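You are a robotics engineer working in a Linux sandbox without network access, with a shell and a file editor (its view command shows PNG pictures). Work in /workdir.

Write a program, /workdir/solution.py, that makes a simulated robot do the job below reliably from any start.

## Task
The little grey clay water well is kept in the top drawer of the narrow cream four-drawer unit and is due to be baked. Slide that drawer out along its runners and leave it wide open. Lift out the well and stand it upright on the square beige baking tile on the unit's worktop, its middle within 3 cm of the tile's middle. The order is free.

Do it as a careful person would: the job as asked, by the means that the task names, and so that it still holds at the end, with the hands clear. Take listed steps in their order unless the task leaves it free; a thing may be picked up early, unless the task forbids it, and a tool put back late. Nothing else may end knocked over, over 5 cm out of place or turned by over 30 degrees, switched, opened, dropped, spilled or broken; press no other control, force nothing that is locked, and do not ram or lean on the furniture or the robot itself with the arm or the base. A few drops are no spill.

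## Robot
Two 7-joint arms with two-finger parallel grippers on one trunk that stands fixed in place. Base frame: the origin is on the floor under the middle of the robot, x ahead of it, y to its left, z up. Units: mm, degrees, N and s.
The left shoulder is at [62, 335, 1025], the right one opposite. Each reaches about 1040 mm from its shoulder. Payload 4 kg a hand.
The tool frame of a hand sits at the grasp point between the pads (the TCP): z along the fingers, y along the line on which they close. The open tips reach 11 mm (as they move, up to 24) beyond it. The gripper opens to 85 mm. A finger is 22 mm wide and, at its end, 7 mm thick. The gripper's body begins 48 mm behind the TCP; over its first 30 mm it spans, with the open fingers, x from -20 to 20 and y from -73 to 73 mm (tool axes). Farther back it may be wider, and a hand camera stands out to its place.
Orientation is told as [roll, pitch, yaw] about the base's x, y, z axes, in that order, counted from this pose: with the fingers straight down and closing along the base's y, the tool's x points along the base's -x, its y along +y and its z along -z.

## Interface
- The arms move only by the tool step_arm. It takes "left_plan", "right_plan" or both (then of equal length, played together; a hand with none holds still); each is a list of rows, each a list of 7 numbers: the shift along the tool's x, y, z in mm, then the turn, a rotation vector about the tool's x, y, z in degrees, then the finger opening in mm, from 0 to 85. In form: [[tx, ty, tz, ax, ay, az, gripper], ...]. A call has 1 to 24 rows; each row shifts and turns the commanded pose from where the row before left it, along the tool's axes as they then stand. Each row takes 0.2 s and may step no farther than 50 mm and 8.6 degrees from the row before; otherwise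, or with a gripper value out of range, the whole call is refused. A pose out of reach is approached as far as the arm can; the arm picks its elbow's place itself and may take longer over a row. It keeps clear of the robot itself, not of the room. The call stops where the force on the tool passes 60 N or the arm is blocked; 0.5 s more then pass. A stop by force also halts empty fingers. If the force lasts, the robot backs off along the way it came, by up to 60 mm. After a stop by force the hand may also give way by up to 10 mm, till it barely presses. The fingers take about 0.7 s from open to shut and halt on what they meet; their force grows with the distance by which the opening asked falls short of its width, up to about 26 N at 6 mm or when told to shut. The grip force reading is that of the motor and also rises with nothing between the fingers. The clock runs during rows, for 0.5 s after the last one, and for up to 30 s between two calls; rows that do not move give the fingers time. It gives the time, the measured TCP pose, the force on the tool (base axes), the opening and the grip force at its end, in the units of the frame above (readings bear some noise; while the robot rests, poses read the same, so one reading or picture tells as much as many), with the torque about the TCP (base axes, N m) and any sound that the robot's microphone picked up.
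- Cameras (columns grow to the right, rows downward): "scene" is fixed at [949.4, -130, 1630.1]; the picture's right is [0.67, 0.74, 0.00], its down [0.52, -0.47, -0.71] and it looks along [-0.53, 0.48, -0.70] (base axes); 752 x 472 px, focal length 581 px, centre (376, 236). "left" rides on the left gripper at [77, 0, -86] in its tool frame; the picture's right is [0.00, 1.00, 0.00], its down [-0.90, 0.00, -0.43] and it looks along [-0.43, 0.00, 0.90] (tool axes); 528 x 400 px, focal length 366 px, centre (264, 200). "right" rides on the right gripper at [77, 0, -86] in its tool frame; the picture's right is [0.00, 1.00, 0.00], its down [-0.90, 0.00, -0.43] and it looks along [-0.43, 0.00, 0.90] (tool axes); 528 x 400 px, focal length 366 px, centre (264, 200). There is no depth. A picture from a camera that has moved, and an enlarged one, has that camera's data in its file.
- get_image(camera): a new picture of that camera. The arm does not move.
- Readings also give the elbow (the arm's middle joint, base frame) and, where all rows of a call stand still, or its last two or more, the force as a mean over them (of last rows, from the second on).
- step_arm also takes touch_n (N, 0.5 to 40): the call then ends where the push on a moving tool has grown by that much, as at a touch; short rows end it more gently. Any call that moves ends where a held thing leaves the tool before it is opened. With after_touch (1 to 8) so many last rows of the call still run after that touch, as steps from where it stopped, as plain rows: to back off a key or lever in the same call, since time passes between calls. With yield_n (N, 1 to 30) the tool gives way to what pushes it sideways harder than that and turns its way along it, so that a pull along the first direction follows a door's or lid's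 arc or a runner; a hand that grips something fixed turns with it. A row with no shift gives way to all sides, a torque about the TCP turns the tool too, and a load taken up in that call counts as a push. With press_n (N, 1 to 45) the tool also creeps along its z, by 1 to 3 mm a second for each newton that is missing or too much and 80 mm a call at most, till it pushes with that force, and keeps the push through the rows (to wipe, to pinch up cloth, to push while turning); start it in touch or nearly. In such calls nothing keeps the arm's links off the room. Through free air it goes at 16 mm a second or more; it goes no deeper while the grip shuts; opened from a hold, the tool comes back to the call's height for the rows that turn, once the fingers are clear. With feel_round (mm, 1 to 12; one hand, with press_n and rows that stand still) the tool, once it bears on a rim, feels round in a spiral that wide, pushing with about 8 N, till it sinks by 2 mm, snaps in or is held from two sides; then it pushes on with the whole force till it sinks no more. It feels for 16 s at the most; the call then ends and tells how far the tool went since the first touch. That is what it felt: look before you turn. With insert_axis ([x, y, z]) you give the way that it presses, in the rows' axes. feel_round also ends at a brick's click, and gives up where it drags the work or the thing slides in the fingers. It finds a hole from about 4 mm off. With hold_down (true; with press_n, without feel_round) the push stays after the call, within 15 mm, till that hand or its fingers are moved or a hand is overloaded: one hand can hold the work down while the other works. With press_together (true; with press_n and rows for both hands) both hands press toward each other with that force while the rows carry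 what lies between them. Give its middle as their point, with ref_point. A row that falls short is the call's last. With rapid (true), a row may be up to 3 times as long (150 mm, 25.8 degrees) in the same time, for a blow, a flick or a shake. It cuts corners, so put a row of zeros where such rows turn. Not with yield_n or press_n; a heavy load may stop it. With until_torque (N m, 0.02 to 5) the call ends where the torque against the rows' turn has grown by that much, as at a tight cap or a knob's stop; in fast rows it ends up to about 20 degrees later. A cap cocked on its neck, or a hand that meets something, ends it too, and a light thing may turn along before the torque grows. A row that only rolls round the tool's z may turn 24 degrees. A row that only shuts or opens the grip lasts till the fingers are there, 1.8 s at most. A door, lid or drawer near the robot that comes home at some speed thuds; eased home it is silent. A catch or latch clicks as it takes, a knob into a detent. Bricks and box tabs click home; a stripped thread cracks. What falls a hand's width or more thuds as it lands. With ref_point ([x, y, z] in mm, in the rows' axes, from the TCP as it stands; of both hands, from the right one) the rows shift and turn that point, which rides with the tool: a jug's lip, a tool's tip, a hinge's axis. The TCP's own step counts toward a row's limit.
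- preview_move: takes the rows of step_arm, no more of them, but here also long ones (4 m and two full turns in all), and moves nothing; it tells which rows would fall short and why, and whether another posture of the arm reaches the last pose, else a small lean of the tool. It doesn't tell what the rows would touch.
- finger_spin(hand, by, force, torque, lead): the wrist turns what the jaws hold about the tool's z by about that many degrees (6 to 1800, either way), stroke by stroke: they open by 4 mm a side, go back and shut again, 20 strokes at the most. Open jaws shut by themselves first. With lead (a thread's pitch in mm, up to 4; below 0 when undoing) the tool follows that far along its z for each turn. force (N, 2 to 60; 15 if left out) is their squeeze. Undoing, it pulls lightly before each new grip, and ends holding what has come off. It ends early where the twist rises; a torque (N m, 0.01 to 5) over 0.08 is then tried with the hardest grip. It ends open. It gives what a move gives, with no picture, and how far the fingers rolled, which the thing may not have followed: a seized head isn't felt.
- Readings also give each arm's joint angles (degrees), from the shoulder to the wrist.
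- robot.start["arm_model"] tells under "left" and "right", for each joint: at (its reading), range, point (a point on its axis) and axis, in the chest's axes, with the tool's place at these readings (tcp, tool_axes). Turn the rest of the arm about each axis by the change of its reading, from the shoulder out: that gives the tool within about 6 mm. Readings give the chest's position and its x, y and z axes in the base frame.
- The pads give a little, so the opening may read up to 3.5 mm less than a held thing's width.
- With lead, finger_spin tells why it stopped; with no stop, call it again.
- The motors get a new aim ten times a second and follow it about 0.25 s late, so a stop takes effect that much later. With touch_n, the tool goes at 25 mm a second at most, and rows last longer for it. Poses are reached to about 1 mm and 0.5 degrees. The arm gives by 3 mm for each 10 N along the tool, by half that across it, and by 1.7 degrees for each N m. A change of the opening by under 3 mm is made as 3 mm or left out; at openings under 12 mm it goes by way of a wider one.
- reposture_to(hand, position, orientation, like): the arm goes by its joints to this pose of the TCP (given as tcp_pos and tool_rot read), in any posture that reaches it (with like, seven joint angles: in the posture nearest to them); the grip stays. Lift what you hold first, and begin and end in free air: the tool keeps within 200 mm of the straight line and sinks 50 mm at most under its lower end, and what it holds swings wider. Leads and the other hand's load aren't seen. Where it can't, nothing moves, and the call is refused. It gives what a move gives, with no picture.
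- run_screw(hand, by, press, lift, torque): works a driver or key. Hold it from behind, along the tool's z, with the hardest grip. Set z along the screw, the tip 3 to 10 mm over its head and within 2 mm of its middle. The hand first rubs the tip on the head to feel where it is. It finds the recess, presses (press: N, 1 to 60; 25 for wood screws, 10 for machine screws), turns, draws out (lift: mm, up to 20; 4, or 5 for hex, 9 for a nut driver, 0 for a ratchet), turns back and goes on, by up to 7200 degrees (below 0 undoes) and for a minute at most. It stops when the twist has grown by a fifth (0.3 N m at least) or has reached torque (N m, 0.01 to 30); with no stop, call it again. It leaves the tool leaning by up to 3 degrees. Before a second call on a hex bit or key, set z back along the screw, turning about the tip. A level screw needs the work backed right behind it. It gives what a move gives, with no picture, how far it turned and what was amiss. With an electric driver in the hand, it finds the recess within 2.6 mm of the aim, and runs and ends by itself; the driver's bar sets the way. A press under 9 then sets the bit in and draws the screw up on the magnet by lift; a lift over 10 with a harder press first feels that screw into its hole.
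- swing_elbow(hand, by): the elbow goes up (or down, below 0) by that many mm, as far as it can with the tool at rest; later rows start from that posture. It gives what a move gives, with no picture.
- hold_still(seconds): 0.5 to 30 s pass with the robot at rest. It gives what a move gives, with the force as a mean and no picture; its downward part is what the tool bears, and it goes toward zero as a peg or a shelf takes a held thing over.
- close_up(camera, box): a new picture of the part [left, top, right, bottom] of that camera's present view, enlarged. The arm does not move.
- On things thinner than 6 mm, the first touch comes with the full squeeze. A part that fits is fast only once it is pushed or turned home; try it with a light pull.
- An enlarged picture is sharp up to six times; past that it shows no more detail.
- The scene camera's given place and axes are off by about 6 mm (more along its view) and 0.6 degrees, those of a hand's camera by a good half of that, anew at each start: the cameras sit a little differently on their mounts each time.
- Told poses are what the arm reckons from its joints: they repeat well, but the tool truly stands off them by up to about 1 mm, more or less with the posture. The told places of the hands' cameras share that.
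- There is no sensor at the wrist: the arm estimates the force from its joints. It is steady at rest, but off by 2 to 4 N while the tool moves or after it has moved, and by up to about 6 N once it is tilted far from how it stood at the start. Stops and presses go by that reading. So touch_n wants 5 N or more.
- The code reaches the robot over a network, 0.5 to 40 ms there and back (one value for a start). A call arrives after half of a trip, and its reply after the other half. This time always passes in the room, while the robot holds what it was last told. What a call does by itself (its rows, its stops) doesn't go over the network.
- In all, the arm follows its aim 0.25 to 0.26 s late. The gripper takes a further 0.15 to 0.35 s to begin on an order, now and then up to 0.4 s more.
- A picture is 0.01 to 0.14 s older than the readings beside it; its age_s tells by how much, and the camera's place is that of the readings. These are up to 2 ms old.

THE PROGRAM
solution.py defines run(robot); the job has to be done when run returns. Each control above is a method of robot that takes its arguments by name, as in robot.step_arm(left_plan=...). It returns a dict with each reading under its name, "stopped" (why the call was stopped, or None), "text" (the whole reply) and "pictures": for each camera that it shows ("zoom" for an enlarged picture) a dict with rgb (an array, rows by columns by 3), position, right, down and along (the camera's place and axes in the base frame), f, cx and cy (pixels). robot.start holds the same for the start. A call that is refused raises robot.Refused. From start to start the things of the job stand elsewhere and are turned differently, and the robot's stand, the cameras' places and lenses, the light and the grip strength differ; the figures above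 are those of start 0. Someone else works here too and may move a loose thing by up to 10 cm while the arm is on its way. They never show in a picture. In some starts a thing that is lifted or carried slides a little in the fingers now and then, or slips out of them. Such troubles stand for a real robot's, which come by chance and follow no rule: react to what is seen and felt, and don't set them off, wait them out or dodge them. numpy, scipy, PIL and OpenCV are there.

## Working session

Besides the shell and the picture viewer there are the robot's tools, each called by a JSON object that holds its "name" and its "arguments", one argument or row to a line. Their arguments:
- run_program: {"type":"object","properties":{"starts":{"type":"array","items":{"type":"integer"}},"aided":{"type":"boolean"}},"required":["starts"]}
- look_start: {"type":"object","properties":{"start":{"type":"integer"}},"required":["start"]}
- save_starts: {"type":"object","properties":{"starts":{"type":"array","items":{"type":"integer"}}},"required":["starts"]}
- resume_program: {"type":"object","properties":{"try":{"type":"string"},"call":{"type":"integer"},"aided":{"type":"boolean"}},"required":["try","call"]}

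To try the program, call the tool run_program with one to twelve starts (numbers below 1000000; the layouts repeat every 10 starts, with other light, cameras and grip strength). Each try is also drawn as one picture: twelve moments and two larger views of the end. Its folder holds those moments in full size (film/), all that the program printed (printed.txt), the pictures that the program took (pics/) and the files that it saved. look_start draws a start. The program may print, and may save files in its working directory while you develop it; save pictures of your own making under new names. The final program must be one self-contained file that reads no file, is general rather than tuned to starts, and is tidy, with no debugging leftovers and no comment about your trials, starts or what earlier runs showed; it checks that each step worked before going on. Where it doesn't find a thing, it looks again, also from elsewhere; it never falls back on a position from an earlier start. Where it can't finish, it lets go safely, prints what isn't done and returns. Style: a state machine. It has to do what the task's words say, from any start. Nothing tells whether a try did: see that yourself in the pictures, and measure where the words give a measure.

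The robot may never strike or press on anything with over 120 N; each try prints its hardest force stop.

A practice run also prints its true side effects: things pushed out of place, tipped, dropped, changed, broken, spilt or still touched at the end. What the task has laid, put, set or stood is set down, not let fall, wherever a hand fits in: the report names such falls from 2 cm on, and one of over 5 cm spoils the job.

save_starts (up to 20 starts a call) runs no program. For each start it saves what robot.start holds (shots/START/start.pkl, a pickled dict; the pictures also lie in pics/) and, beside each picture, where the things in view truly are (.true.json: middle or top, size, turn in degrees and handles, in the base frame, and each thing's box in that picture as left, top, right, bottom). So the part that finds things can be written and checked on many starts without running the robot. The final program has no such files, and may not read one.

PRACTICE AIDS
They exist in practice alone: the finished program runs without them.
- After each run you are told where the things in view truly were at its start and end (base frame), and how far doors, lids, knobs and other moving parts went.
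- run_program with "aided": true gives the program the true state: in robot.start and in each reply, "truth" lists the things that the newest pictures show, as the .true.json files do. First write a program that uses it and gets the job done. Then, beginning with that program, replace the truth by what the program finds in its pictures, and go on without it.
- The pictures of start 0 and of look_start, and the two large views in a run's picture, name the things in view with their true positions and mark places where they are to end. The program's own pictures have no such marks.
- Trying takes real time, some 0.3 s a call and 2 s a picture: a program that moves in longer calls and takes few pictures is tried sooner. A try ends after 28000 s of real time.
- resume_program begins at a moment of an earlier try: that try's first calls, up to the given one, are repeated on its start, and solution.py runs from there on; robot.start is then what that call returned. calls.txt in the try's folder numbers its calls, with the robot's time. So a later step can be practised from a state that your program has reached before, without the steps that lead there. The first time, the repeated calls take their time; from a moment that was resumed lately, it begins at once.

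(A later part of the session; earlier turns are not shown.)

```bash
cd /workdir/runs; for s in 26 27; do echo "=== $s"; grep -v "^      repo\|^route\|get_image" 009_start$s/log.txt | cut -c1-170; done
```

```text
=== 26
find_mount_error [-0.4  3.6 -1.1] 0.81 (0.4s)
find_mount_error [1.7 4.3 1.7] 0.77 (0.3s)
find_unit [604.1 134.8  -1. ] 1.38 (1.1s)
locate_unit ==> LOCATE_TILE (1.1s)
find_tile [931.8 157.6   2.2] 0.83 (0.1s)
find_trivet [741.  127.4 884. ] 0.80 (0.0s)
locate_tile ==> LOCATE_HANDLE (0.1s)
pull Pull(hand='right', side=-1, last_tilt=34, posture=array([ 56.2,  52.8, -19. ,  93.1,  89.7,  60.4, 135.4]), distance=np.float64(420.0)) (2.1s)
find_handle [608.8 134.   -0.4] 0.71 (0.1s)
locate_handle ==> LOCATE_HANDLE (2.5s)
pull Pull(hand='right', side=-1, last_tilt=34, posture=array([ 55.4,  52.6, -19. ,  93.6,  90.6,  59.7, 135.4]), distance=np.float64(420.0)) (2.2s)
find_handle [608.9 134.8  -0.4] 0.70 (0.1s)
locate_handle ==> GRIP_HANDLE (2.3s)
      step r 23.4 [572.5, 134.3, 789.3] F [0.2, -0.4, -1.7] w 37.8 q [ 52  61 -14  86  95  53 136]  
      step r 25.5 [603.2, 135.4, 766.0] F [0.8, -1.2, -1.5] w 37.8 q [ 50  64 -13  82  97  50 137]  
      step r 26.9 [602.6, 135.2, 765.2] F [-0.7, -0.9, -1.1] w 11.7 q [ 50  64 -13  82  97  50 137]  
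grip_handle ==> PULL (0.0s)
      step r 29.2 [564.6, 135.2, 765.4] F [4.6, -0.1, -1.8] w 11.7 q [ 53  63 -14  87  98  54 132]  
      step r 31.5 [464.0, 134.9, 765.9] F [3.1, -0.3, -1.6] w 11.7 q [ 59  60 -17  95  93  58 126]  
      step r 33.8 [363.7, 134.8, 767.4] F [3.4, -1.9, -2.6] w 11.7 q [ 63  56 -24 100  84  60 126]  
      step r 36.1 [265.0, 134.7, 768.3] F [4.4, -1.1, -2.9] w 11.7 q [ 68  54 -30 102  76  61 124]  
      step r 38.1 [184.6, 134.4, 768.3] F [3.9, 1.5, -1.9] w 11.7 q [ 76  55 -32 102  72  65 118]  
      step r 39.2 [184.4, 133.6, 768.4] F [0.9, -1.3, -0.4] w 26.1 q [ 76  54 -32 102  72  65 118]  
      step r 40.7 [162.1, 134.0, 851.1] F [1.0, 0.1, -1.7] w 26.1 q [ 76  46 -37 100  63  72 126]  
pull ==> LOCATE_WELL (0.0s)
find_tile [677.2  79.   15.7] 0.03 (0.2s)
find_drawer [193.3 135.2  -0.2] 0.73 (0.0s)
      close_up {'camera': 'left', 'box': [78, 70, 190, 182]}
fit score 988 fit 0.74 base [614.7  96.2 728. ] unit [  6.  -37.2 728. ] upright True yaw 96 (0.3s)
locate_well ==> PLAN (0.7s)
transfer right tilt 60 op 60.0 az -10 top True skew 74 gm 10.6 to [322.8  25.6 876. ] az 29 lean 0.0 m 7.7 (3.5s)
plan ==> REACH (3.5s)
      step r 73.8 [545.0, 108.9, 889.7] F [1.4, -1.0, -1.0] w 60.1 q [  66   52    1   88   78   58 -132]  
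find_tile [685.8  63.1   0.1] 0.27 (0.2s)
      close_up {'camera': 'right', 'box': [173, 212, 338, 377]}
fit score 852 fit 0.67 base [615.4  97.8 728. ] unit [  6.7 -35.6 728. ] upright True yaw 96 (0.4s)
      step r 76.5 [545.5, 110.3, 791.0] F [0.2, -1.4, -2.0] w 60.1 q [  68   63    4   86   83   55 -143]  
find_tile None 0.00 (0.0s)
fit score 773 fit 0.52 base [615.4  97.9 728. ] unit [  6.7 -35.5 728. ] upright True yaw 95 (0.3s)
      step r 78.0 [578.4, 104.8, 772.2] F [-0.6, -1.6, -1.1] w 60.1 q [  65   66    5   83   85   52 -143]  
find_tile None 0.00 (0.0s)
fit score 762 fit 0.55 base [615.3  97.9 728. ] unit [  6.6 -35.5 728. ] upright True yaw 98 (0.4s)
reach ==> GRASP (1.3s)
      step r 80.5 [605.3, 99.2, 755.4] F [-0.5, -1.1, -0.9] w 60.1 q [  62   68    6   80   86   50 -143]  
      step r 82.3 [605.1, 99.1, 755.2] F [-0.5, -0.9, -0.7] w 31.6 q [  63   68    6   80   86   50 -143]  
grasp ==> CARRY (0.0s)
      step r 86.1 [562.4, 99.0, 940.5] F [-0.6, -1.7, -1.8] w 31.6 q [  64   47    1   87   77   58 -126]  
      step r 91.1 [922.5, 153.6, 941.1] F [-0.9, 0.4, -1.9] w 31.6 q [ 24  79 -45  19  60  28 -17]  
carry ==> AIM (0.0s)
find_tile [945.4 170.7   3.5] 0.44 (0.1s)
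redirect None (0.0s)
redirect right tilt 60 op 60.0 az -10 top True skew 74 gm 10.6 to [ 58. 122. 870.] az -1 lean 0.0 m 7.8 (0.3s)
aim ==> CARRY (0.4s)
      step r 92.6 [922.5, 153.5, 940.1] F [-0.9, 0.7, -1.6] w 31.6 q [ 24  79 -45  19  60  28 -18]  
      step r 97.0 [657.9, 255.0, 941.1] F [0.6, -0.5, -0.9] w 31.6 q [ 65  65  14  46  53  51 -92]  
carry ==> SET_DOWN (0.0s)
      step r 101.5 [658.3, 255.3, 897.0] F [-0.3, -1.4, 4.4] w 31.6 q [ 66  68  16  47  54  49 -96]  
      step r 104.0 [657.9, 255.2, 895.8] F [0.7, -0.7, -0.6] w 60.8 q [ 66  68  16  47  54  49 -96]  
retreat 70.0 (0.0s)
      step r 106.4 [596.1, 255.4, 967.5] F [0.6, -1.1, -1.7] w 60.8 q [ 72  59  16  55  53  53 -96]  
set_down ==> LOCATE_WELL (0.0s)
find_tile [943.4 170.4   3.3] 0.51 (0.1s)
      close_up {'camera': 'right', 'box': [153, 154, 359, 360]}
fit score 889 fit 0.65 base [667.7 254.8 870. ] unit [ 58.3 121.6 870. ] upright True yaw 105 (0.4s)
locate_well ==> PLAN (0.5s)
transfer left tilt 38 op 60.0 az 90 top False skew 15 gm 14.0 to [334.4  38.4 876. ] az -4 lean 0.0 m 7.6 (4.2s)
plan ==> REACH (4.2s)
      step l 119.7 [399.8, 440.0, 1194.5] F [1.2, 0.9, 0.4] w 60.5 q [-13   6   6  72  -1 101  19]  
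find_tile [692.2 212.4  -1.3] 0.17 (0.2s)
fit score 1083 fit 0.72 base [668.2 255.1 870. ] unit [ 58.8 122.  870. ] upright True yaw 105 (0.3s)
      step l 135.4 [668.1, 207.4, 955.8] F [1.8, 0.9, -0.1] w 60.5 q [  31   61   14   34 -157 -100 -111]  
find_tile [693.  212.4  -0.4] 0.14 (0.2s)
fit score 1094 fit 0.74 base [668.1 255.6 870. ] unit [ 58.7 122.5 870. ] upright True yaw 105 (0.3s)
      step l 137.1 [668.9, 232.1, 925.9] F [1.3, 0.8, 0.6] w 60.5 q [  29   60   13   42 -157  -93 -113]  
find_tile [691.5 229.5  -3.7] 0.13 (0.2s)
fit score 1090 fit 0.74 base [668.5 259.1 870. ] unit [ 59.1 125.9 870. ] upright True yaw 104 (0.3s)
reach ==> GRASP (2.2s)
      step l 139.9 [667.6, 255.6, 901.0] F [1.5, -0.2, 0.7] w 60.5 q [  28   60   13   48 -156  -87 -114]  
      step l 141.7 [667.6, 255.3, 901.1] F [1.4, -0.3, 0.9] w 32.8 q [  28   60   13   48 -156  -87 -114]  
grasp ==> CARRY (0.0s)
      step l 143.0 [667.6, 255.2, 942.9] F [1.8, 0.9, 0.0] w 32.8 q [  28   57   13   45 -155  -92 -112]  
      step l 146.9 [939.3, 171.2, 941.2] F [2.0, -2.0, -1.9] w 32.8 q [   8   69  -22   22 -150  -53  -15]  
carry ==> AIM (0.0s)
find_tile [950.8 168.9   1.3] 0.35 (0.2s)
redirect left tilt 38 op 60.0 az 90 top False skew 15 gm 14.0 to [341.8  36.9 876. ] az -4 lean 0.0 m 5.4 (0.1s)
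aim ==> CARRY (0.2s)
      step l 148.3 [938.6, 170.9, 943.0] F [2.9, -0.4, -0.3] w 32.8 q [   8   69  -22   22 -150  -54  -15]  
      step l 149.1 [946.7, 169.0, 942.3] F [1.2, 0.3, -1.8] w 32.8 q [  10   73  -23   10 -151  -60  -11]  
carry ==> AIM (0.0s)
find_tile [952.7 169.    6.3] 0.37 (0.2s)
aim ==> SET_DOWN (0.2s)
      step l 153.4 [947.1, 169.7, 907.5] F [1.3, -1.0, 0.0] w 32.8 q [   8   72  -23   20 -149  -52  -16]  STOP stopped in row 17 (left hand): the force on the tool chang
      step l 154.5 [947.0, 168.5, 907.6] F [1.9, -1.9, -1.6] w 60.5 q [   9   72  -23   20 -148  -52  -16]  
retreat 70.0 (0.0s)
      step l 156.8 [902.9, 172.1, 1003.4] F [2.8, -1.4, -0.8] w 60.5 q [   6   59  -25   33 -147  -54  -20]  
set_down ==> LOCATE_WELL (0.0s)
find_tile [949.5 169.3   3. ] 0.60 (0.2s)
fit score 1066 fit 0.70 base [947.3 169.4 876. ] unit [338.3  37.5 876. ] upright True yaw 13 (0.4s)
locate_well ==> PLAN (0.6s)
plan ==> STAND_BACK (0.0s)
find_tile [753.5  31.6  16. ] 0.03 (0.2s)
stand_back ==> DONE (0.4s)
=== 27
find_mount_error [-0.8  0.6  8.9] 0.81 (0.3s)
find_mount_error [-1.7  0.6  7. ] 0.79 (0.3s)
find_unit [707.5 134.9   1. ] 1.31 (1.0s)
locate_unit ==> LOCATE_TILE (1.0s)
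find_tile [1056.   183.     3.4] 0.75 (0.1s)
find_trivet [859.3 147.4 884. ] 0.76 (0.0s)
locate_tile ==> LOCATE_HANDLE (0.1s)
pull Pull(hand='right', side=-1, last_tilt=34, posture=array([ 57.1,  53.8,   0. ,  85.1,  83.6,  41.2, 146. ]), distance=np.float64(445.0)) (2.4s)
find_handle [711.9 135.4  -0.5] 0.70 (0.1s)
locate_handle ==> LOCATE_HANDLE (2.7s)
pull Pull(hand='right', side=-1, last_tilt=34, posture=array([ 57.2,  54.8,   0. ,  82.6,  80.9,  42.4, 148. ]), distance=np.float64(445.0)) (2.3s)
find_handle [712.  135.8  -0.4] 0.70 (0.1s)
locate_handle ==> GRIP_HANDLE (2.5s)
      step r 23.1 [675.3, 135.6, 789.9] F [0.6, -0.5, 1.8] w 38.5 q [ 52  64   1  72  82  38 151]  
      step r 25.2 [706.4, 136.5, 765.7] F [0.4, -0.7, 1.2] w 38.5 q [ 50  69   1  65  81  37 154]  
      step r 26.5 [706.6, 136.5, 765.0] F [2.3, 0.9, 1.1] w 11.7 q [ 49  69   0  65  81  37 155]  
grip_handle ==> PULL (0.0s)
      step r 28.8 [667.5, 136.4, 764.9] F [5.4, -0.4, 1.8] w 11.7 q [ 53  66   3  72  84  37 147]  
      step r 31.1 [568.4, 136.9, 765.1] F [5.4, -0.7, 0.9] w 11.7 q [ 60  61   1  85  84  40 139]  
      step r 33.4 [468.2, 137.1, 765.9] F [4.2, -2.5, 2.0] w 11.7 q [ 63  55  -5  92  76  43 140]  
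      step r 35.7 [369.1, 137.2, 766.8] F [3.9, -2.0, 1.3] w 11.2 q [ 67  52 -11  97  69  46 139]  
      step r 38.0 [268.4, 137.6, 766.6] F [5.5, -2.4, -1.9] w 11.7 q [ 76  51 -14 101  66  51 130]  
      step r 38.7 [263.0, 137.5, 766.5] F [4.7, -2.1, -0.5] w 11.2 q [ 77  51 -14 101  66  51 130]  
      step r 39.8 [261.8, 138.3, 767.9] F [1.3, -0.5, 0.0] w 26.0 q [ 77  50 -15 101  66  51 130]  
      step r 41.4 [239.3, 138.9, 851.6] F [0.6, 0.1, 1.5] w 26.0 q [ 77  41 -18 100  57  58 139]  
pull ==> LOCATE_WELL (0.0s)
find_tile None 0.00 (0.0s)
find_drawer [269.3 132.9   0.1] 0.64 (0.0s)
      close_up {'camera': 'left', 'box': [113, 68, 230, 185]}
fit score 899 fit 0.70 base [667.   99.8 728. ] unit [-45.1 -33.9 728. ] upright True yaw 122 (0.3s)
locate_well ==> PLAN (0.6s)
transfer left tilt 64 op 60.0 az -30 top True skew 28 gm 9.0 to [344.   48.5 876. ] az -9 lean 0.0 m 5.7 (1.6s)
transfer left tilt 32 op 60.0 az -60 top True skew 2 gm 14.0 to [ 58. 122. 870.] az -18 lean 0.0 m 14.0 (8.2s)
plan ==> REACH (9.8s)
      step l 65.9 [563.7, 174.0, 1022.6] F [0.0, 1.3, -0.9] w 60.5 q [  5  29  -2  75 -17  74  87]  
find_tile None 0.00 (0.0s)
      close_up {'camera': 'left', 'box': [172, 131, 348, 307]}
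fit score 723 fit 0.65 base [668.9 100.9 728. ] unit [-43.2 -32.8 728. ] upright True yaw 122 (0.4s)
      step l 70.5 [647.9, 136.4, 818.4] F [-0.2, -0.3, 0.4] w 60.5 q [  3  46  -4  93 -49  31  95]  
find_tile None 0.00 (0.0s)
fit score 566 fit 0.54 base [668.8 100.8 728. ] unit [-43.3 -32.9 728. ] upright True yaw 124 (0.3s)
      step l 72.1 [659.2, 117.2, 785.6] F [0.7, 1.0, 1.0] w 60.5 q [  4  51  -6  91 -50  27  96]  
find_tile None 0.00 (0.0s)
fit score -98 fit -0.05 base [673.1 107.9 748.5] unit [-39.  -25.8 748.5] upright False yaw 46 (0.5s)
fit score 600 fit 0.61 base [668.8 100.8 728. ] unit [-43.3 -32.9 728. ] upright True yaw 124 (0.4s)
reach ==> GRASP (1.6s)
      step l 75.0 [667.8, 104.4, 759.1] F [-0.9, 0.2, 0.9] w 60.5 q [  5  54  -7  88 -50  25  96]  
      step l 76.3 [667.5, 104.2, 759.5] F [-0.5, 0.1, -1.8] w 31.9 q [  5  54  -7  88 -50  25  96]  
grasp ==> CARRY (0.0s)
      step l 79.7 [659.7, 104.2, 942.9] F [0.9, 0.3, -1.9] w 31.9 q [ 12  37   4  83 -39  46  76]  
      step l 82.4 [767.0, 257.1, 942.3] F [1.3, -1.2, -0.5] w 31.7 q [ 15  41  23  78 -40  38  43]  
carry ==> SET_DOWN (0.0s)
      step l 86.9 [767.1, 256.9, 901.2] F [0.1, 0.8, 0.6] w 31.7 q [ 13  44  20  80 -42  33  47]  STOP stopped in row 19 (left hand): the force on the tool changed by as 
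      step l 88.0 [767.1, 256.9, 901.1] F [0.3, 0.8, -0.2] w 60.5 q [ 13  44  20  80 -42  33  47]  
retreat 70.0 (0.0s)
      step l 90.3 [730.9, 268.4, 1000.0] F [2.2, 0.7, -1.4] w 60.5 q [ 16  33  24  81 -35  42  41]  
set_down ==> LOCATE_WELL (0.0s)
find_tile [875.4 215.    0.1] 0.15 (0.1s)
      close_up {'camera': 'left', 'box': [164, 116, 363, 316]}
fit score 684 fit 0.63 base [768.9 255.4 870. ] unit [ 57.1 121.5 870. ] upright True yaw 161 (0.4s)
locate_well ==> PLAN (0.5s)
transfer left tilt 64 op 60.0 az -20 top True skew 1 gm 14.0 to [344.   48.5 876. ] az -9 lean 0.0 m 5.7 (2.3s)
plan ==> REACH (2.3s)
find_tile [1037.4  173.1    2.8] 0.67 (0.2s)
      close_up {'camera': 'left', 'box': [155, 170, 366, 381]}
fit score 882 fit 0.69 base [768.4 257.6 870. ] unit [ 56.6 123.7 870. ] upright True yaw 163 (0.3s)
      step l 101.2 [698.6, 282.4, 927.5] F [1.0, 2.2, 2.1] w 60.5 q [  25   46   47  121 -136   65  137]  
find_tile [1033.6  171.1   -0.3] 0.33 (0.2s)
fit score 843 fit 0.65 base [769.1 257.7 870. ] unit [ 57.3 123.9 870. ] upright True yaw 163 (0.3s)
      step l 102.8 [732.2, 270.9, 911.4] F [-1.3, 1.8, 0.6] w 60.5 q [  25   50   45  115 -138   63  134]  
find_tile [1033.9  172.     1.7] 0.33 (0.2s)
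fit score 944 fit 0.75 base [768.5 257.5 870. ] unit [ 56.7 123.6 870. ] upright True yaw 163 (0.4s)
reach ==> GRASP (1.7s)
      step l 105.5 [757.7, 260.5, 897.4] F [-0.6, 1.5, 1.1] w 60.5 q [  25   54   44  110 -140   60  133]  
      step l 107.0 [757.6, 260.6, 897.2] F [-0.7, 1.3, 1.0] w 31.7 q [  25   54   44  110 -140   60  133]  
grasp ==> CARRY (0.0s)
      step l 108.5 [757.6, 261.3, 939.7] F [0.6, 0.7, -1.0] w 31.7 q [  26   48   45  110 -135   56  129]  
      step l 112.8 [1045.4, 184.1, 937.3] F [-1.4, 1.8, 0.0] w 31.7 q [ 17  78  48  25 -72  23  28]  
carry ==> AIM (0.0s)
find_tile [1042.4  171.2    2. ] 0.34 (0.1s)
redirect left tilt 64 op 60.0 az -20 top True skew 1 gm 14.0 to [330.5  36.7 876. ] az -9 lean 0.0 m 5.7 (0.1s)
aim ==> CARRY (0.2s)
      step l 114.1 [1045.3, 184.3, 939.2] F [-1.2, 1.2, -0.9] w 31.7 q [ 17  78  48  25 -72  23  28]  
      step l 114.8 [1031.6, 173.5, 939.1] F [-0.5, 0.9, -0.5] w 31.7 q [ 19  75  43  33 -75  20  36]  
carry ==> AIM (0.0s)
find_tile [1043.   171.8    1.9] 0.43 (0.1s)
aim ==> SET_DOWN (0.1s)
      step l 119.1 [1032.2, 173.5, 903.3] F [-0.3, 2.2, 2.5] w 31.7 q [ 18  77  39  33 -77  17  42]  STOP stopped in row 17 (left hand): the force on the tool changed by 
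      step l 120.2 [1032.2, 173.4, 903.1] F [0.2, 1.8, 1.7] w 60.5 q [ 18  77  39  33 -77  17  42]  
retreat 70.0 (0.0s)
      step l 122.7 [969.6, 183.7, 974.0] F [0.1, 2.2, -0.4] w 60.5 q [ 18  59  21  57 -93  10  78]  
set_down ==> LOCATE_WELL (0.0s)
find_tile [1043.3  170.2    4.2] 0.51 (0.2s)
      close_up {'camera': 'left', 'box': [158, 171, 370, 383]}
fit score 943 fit 0.74 base [1040.3  172.4  876. ] unit [328.4  37.9 876. ] upright True yaw 171 (0.4s)
locate_well ==> PLAN (0.6s)
plan ==> STAND_BACK (0.0s)
find_tile [1055.6  181.8    3.4] 0.70 (0.1s)
      close_up {'camera': 'scene', 'box': [594, 262, 660, 328]}
fit score 1208 fit 0.74 base [1053.1  186.3  876. ] unit [341.2  51.8 876. ] upright True yaw 165 (0.3s)
stand_back ==> DONE (0.6s)
```

```bash
cd /workdir/runs; for s in 23 24 25 28 29; do echo "=== $s"; grep "^transfer\|^redirect\|SETBACK\|^fit\|^find_tile\|^pull P\|^find_handle\|^find_drawer\|^find_unit" 009_start$s/log.txt | cut -c1-150; done
```

```text
=== 23
find_unit [611.6 379.2  46.3] 1.16 (1.0s)
find_tile [819.1 651.1  48.8] 0.93 (0.2s)
pull Pull(hand='left', side=-1, last_tilt=34, posture=array([ 33.5,  42. ,   0.1, 121.5,  87. ,  50.9, -69. ]), distance=np.float64(445.0)) (2.1s)
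find_handle [617.3 384.   44.4] 0.68 (0.1s)
pull Pull(hand='left', side=-1, last_tilt=34, posture=array([ 32. ,  41.6,   0.1, 123.3,  91.4,  50. , -70.7]), distance=np.float64(445.0)) (2.2s)
find_handle [616.5 384.   44.5] 0.68 (0.1s)
find_tile None 0.00 (0.0s)
find_drawer [306.3  73.2  44.9] 0.61 (0.0s)
fit score 985 fit 0.68 base [409.8 116.  728. ] unit [-335.7  -42.7  728. ] upright True yaw -2 (0.4s)
transfer left tilt 44 op 45.0 az -145 top True skew 82 gm 14.0 to [332.  47. 876.] az -2 lean 0.0 m 14.0 (4.7s)
find_tile None 0.00 (0.0s)
fit score 726 fit 0.64 base [409.2 116.3 728. ] unit [-335.8  -42.2  728. ] upright True yaw -2 (0.4s)
find_tile None 0.00 (0.0s)
fit score 577 fit 0.49 base [409.2 116.6 728. ] unit [-335.7  -41.9  728. ] upright True yaw 0 (0.4s)
fit score 589 fit 0.50 base [409.6 117.2 728. ] unit [-335.   -41.8  728. ] upright True yaw 0 (0.4s)
fit score 573 fit 0.48 base [409.8 116.4 728. ] unit [-335.4  -42.5  728. ] upright True yaw 179 (0.4s)
fit score 584 fit 0.49 base [409.8 117.  728. ] unit [-334.9  -42.1  728. ] upright True yaw 0 (0.3s)
find_tile None 0.00 (0.0s)
fit score 609 fit 0.55 base [409.  117.1 728. ] unit [-335.4  -41.4  728. ] upright True yaw -2 (0.4s)
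find_tile [829.1 646.6  47.5] 0.51 (0.1s)
redirect left tilt 44 op 45.0 az -145 top True skew 82 gm 14.0 to [335.9  36.7 876. ] az -2 lean 0.0 m 20.1 (0.1s)
find_tile [831.5 647.8  47.8] 0.53 (0.2s)
find_tile [830.9 646.8  47.6] 0.72 (0.1s)
fit score 817 fit 0.70 base [830.8 646.7 876. ] unit [337.2  35.6 876. ] upright True yaw 141 (0.4s)
find_tile [819.3 650.8  48.8] 0.89 (0.2s)
fit score 1125 fit 0.75 base [819.1 652.4 876. ] unit [332.9  47.9 876. ] upright True yaw 143 (0.3s)
=== 24
find_unit [577.8 208.8  45.2] 1.35 (1.1s)
find_tile [790.3 474.6  48. ] 0.76 (0.1s)
pull Pull(hand='left', side=-1, last_tilt=34, posture=array([ 53.9,  47. ,   0. , 104.2,  62.5,  61.3, -57.2]), distance=np.float64(445.0)) (2.2s)
find_handle [581.1 207.6  44.6] 0.68 (0.1s)
find_tile [643.7 228.6  44.9] 0.12 (0.2s)
find_drawer [ 269.8 -102.3   44.8] 0.77 (0.0s)
fit score 887 fit 0.70 base [593.8 110.8 728. ] unit [-59.1 -77.  728. ] upright True yaw 62 (0.3s)
transfer left tilt 38 op 45.0 az -75 top True skew 88 gm 10.1 to [336.6  43.  876. ] az 11 lean 0.0 m 10.1 (2.5s)
find_tile None 0.00 (0.0s)
fit score 771 fit 0.70 base [595.1 110.5 728. ] unit [-58.4 -78.  728. ] upright True yaw 60 (0.4s)
find_tile None 0.00 (0.0s)
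fit score 750 fit 0.67 base [595.4 110.8 728. ] unit [-58. -78. 728.] upright True yaw 60 (0.4s)
find_tile None 0.00 (0.0s)
fit score 663 fit 0.64 base [594.9 111.1 728. ] unit [-58.2 -77.5 728. ] upright True yaw 60 (0.3s)
find_tile [794.3 470.   47.3] 0.51 (0.1s)
redirect left tilt 38 op 45.0 az -75 top True skew 88 gm 10.1 to [336.2  36.9 876. ] az 11 lean 0.0 m 22.0 (0.1s)
find_tile [794.2 470.   47.8] 0.52 (0.1s)
find_tile [794.8 469.5  48.7] 0.72 (0.1s)
fit score 774 fit 0.71 base [794.4 468.4 876. ] unit [335.1  35.7 876. ] upright True yaw 156 (0.3s)
find_tile [790.1 474.5  48.1] 0.72 (0.1s)
=== 25
find_unit [656.8 198.1  -0.3] 1.28 (1.0s)
find_tile [1005.7  237.8    2.4] 0.77 (0.2s)
pull Pull(hand='right', side=-1, last_tilt=34, posture=array([ 65.1,  57.5,  -0. ,  75.7,  72.6,  48.7, 152.1]), distance=np.float64(445.0)) (2.3s)
find_handle [657.5 184.4  -0.2] 0.65 (0.1s)
pull Pull(hand='right', side=-1, last_tilt=34, posture=array([ 64.4,  56.2,  -0. ,  78.9,  74.7,  47.6, 149.7]), distance=np.float64(445.0)) (2.3s)
find_handle [657.8 183.2  -0.2] 0.74 (0.1s)
find_tile None 0.00 (0.0s)
find_drawer [219.4 187.8  -0.4] 0.68 (0.0s)
fit score 937 fit 0.73 base [379.6 154.6 728. ] unit [-278.  -32.  728.] upright True yaw 92 (0.4s)
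transfer left tilt 50 op 45.0 az -160 top True skew 72 gm 14.0 to [347.5  55.6 876. ] az 1 lean 0.0 m 12.3 (2.0s)
find_tile None 0.00 (0.0s)
fit score 886 fit 0.74 base [380.  151.6 728. ] unit [-277.6  -35.   728. ] upright True yaw 94 (0.3s)
find_tile None 0.00 (0.0s)
fit score 770 fit 0.59 base [379.4 153.  728. ] unit [-278.1  -33.7  728. ] upright True yaw 94 (0.3s)
find_tile None 0.00 (0.0s)
fit score 787 fit 0.65 base [379.5 152.9 728. ] unit [-278.1  -33.7  728. ] upright True yaw 92 (0.4s)
find_tile [994.5 221.6   1.4] 0.40 (0.1s)
redirect left tilt 50 op 45.0 az -160 top True skew 72 gm 14.0 to [336.4  39.3 876. ] az 1 lean 0.0 m 12.8 (0.1s)
find_tile [994.4 221.6   1.5] 0.48 (0.1s)
find_tile [994.4 221.3   0.9] 0.70 (0.2s)
fit score 918 fit 0.74 base [993.8 221.1 876. ] unit [335.7  38.8 876. ] upright True yaw 71 (0.4s)
find_tile [1005.3  237.8    2.3] 0.73 (0.1s)
fit score 1169 fit 0.85 base [1006.3  242.5  876. ] unit [348.1  60.3 876. ] upright True yaw 73 (0.3s)
=== 28
find_unit [ 658.4 -112.     0.5] 1.74 (1.0s)
find_tile [997.8 -75.7   3.5] 0.90 (0.2s)
pull Pull(hand='left', side=1, last_tilt=34, posture=array([ 60.9,  50.7,   0. ,  93.6,  85.6,  43.9, 137.6]), distance=np.float64(445.0)) (2.3s)
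find_handle [ 658.4 -114.7    0. ] 0.67 (0.1s)
find_tile [ 729.4 -121.7    9.5] 0.03 (0.2s)
find_drawer [ 220.5 -115.5   -0.3] 0.73 (0.0s)
fit score 1023 fit 0.74 base [670.8 -46.3 728. ] unit [ 12.1  71.5 728. ] upright True yaw 32 (0.3s)
transfer right tilt 50 op 45.0 az 40 top True skew 8 gm 4.9 to [339.3  43.8 876. ] az 15 lean 0.0 m 4.9 (1.7s)
transfer right tilt 50 op 45.0 az 40 top True skew 8 gm 4.9 to [ 58. 122. 870.] az -3 lean 0.0 m 4.9 (7.9s)
find_tile [ 731.7 -104.    10.9] 0.06 (0.2s)
fit score 837 fit 0.71 base [668.3 -47.  728. ] unit [  9.6  70.8 728. ] upright True yaw 32 (0.4s)
find_tile None 0.00 (0.0s)
fit score 757 fit 0.62 base [668.3 -46.8 728. ] unit [  9.6  71.1 728. ] upright True yaw 32 (0.4s)
find_tile None 0.00 (0.0s)
fit score 773 fit 0.65 base [668.7 -46.5 728. ] unit [ 10.   71.3 728. ] upright True yaw 32 (0.3s)
find_tile [996.5 -82.3   1.6] 0.44 (0.2s)
redirect right tilt 50 op 45.0 az 40 top True skew 8 gm 4.9 to [338.   37.2 876. ] az 15 lean 0.0 m 5.6 (0.1s)
find_tile [997.4 -83.8   4. ] 0.47 (0.1s)
find_tile [996.5 -82.9   1.2] 0.65 (0.2s)
fit score 927 fit 0.78 base [998.5 -83.  876. ] unit [340.   36.5 876. ] upright True yaw 15 (0.4s)
find_tile [997.9 -76.    3.6] 0.88 (0.2s)
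fit score 798 fit 0.51 base [1000.7  -73.8  876. ] unit [342.1  45.7 876. ] upright True yaw 13 (0.3s)
=== 29
find_unit [611.  313.2  44.8] 1.61 (0.9s)
find_tile [822.7 567.5  47.5] 0.88 (0.1s)
pull Pull(hand='left', side=-1, last_tilt=34, posture=array([ 41.2,  43.5,   0. , 115.7,  78. ,  53.5, -63.8]), distance=np.float64(445.0)) (2.1s)
find_handle [617.9 313.6  44.8] 0.73 (0.1s)
pull Pull(hand='left', side=-1, last_tilt=34, posture=array([ 40.5,  43.8,   0. , 114.7,  78.1,  53.3, -62.9]), distance=np.float64(445.0)) (2.2s)
find_handle [618.3 312.8  45.1] 0.72 (0.1s)
find_tile None 0.00 (0.0s)
find_drawer [306.2   3.   44.9] 0.68 (0.0s)
fit score 730 fit 0.63 base [509.2 161.7 728. ] unit [-184.  -31.  728.] upright True yaw 148 (0.3s)
transfer left tilt 26 op 60.0 az -90 top True skew 13 gm 14.0 to [324.6  34.8 876. ] az 2 lean 0.0 m 12.0 (4.8s)
find_tile None 0.00 (0.0s)
fit score 727 fit 0.68 base [508.8 160.8 728. ] unit [-184.9  -31.4  728. ] upright True yaw 148 (0.3s)
find_tile None 0.00 (0.0s)
fit score 577 fit 0.57 base [509.4 160.6 728. ] unit [-184.5  -31.9  728. ] upright True yaw 148 (0.4s)
find_tile None 0.00 (0.0s)
fit score 556 fit 0.55 base [510.4 160.1 728. ] unit [-184.2  -33.   728. ] upright True yaw 148 (0.4s)
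find_tile [831.8 575.1  49.8] 0.58 (0.2s)
redirect left tilt 26 op 60.0 az -90 top True skew 13 gm 14.0 to [336.4  33.7 876. ] az 2 lean 0.0 m 10.0 (0.1s)
find_tile [831.9 575.4  49.6] 0.55 (0.2s)
find_tile [830.5 576.1  46.5] 0.71 (0.1s)
fit score 702 fit 0.66 base [830.8 572.7 876. ] unit [334.   32.7 876. ] upright True yaw 53 (0.3s)
find_tile [822.8 567.8  47.6] 0.85 (0.2s)
fit score 1076 fit 0.68 base [821.8 566.7 876. ] unit [323.4  34.9 876. ] upright True yaw 52 (0.4s)
```

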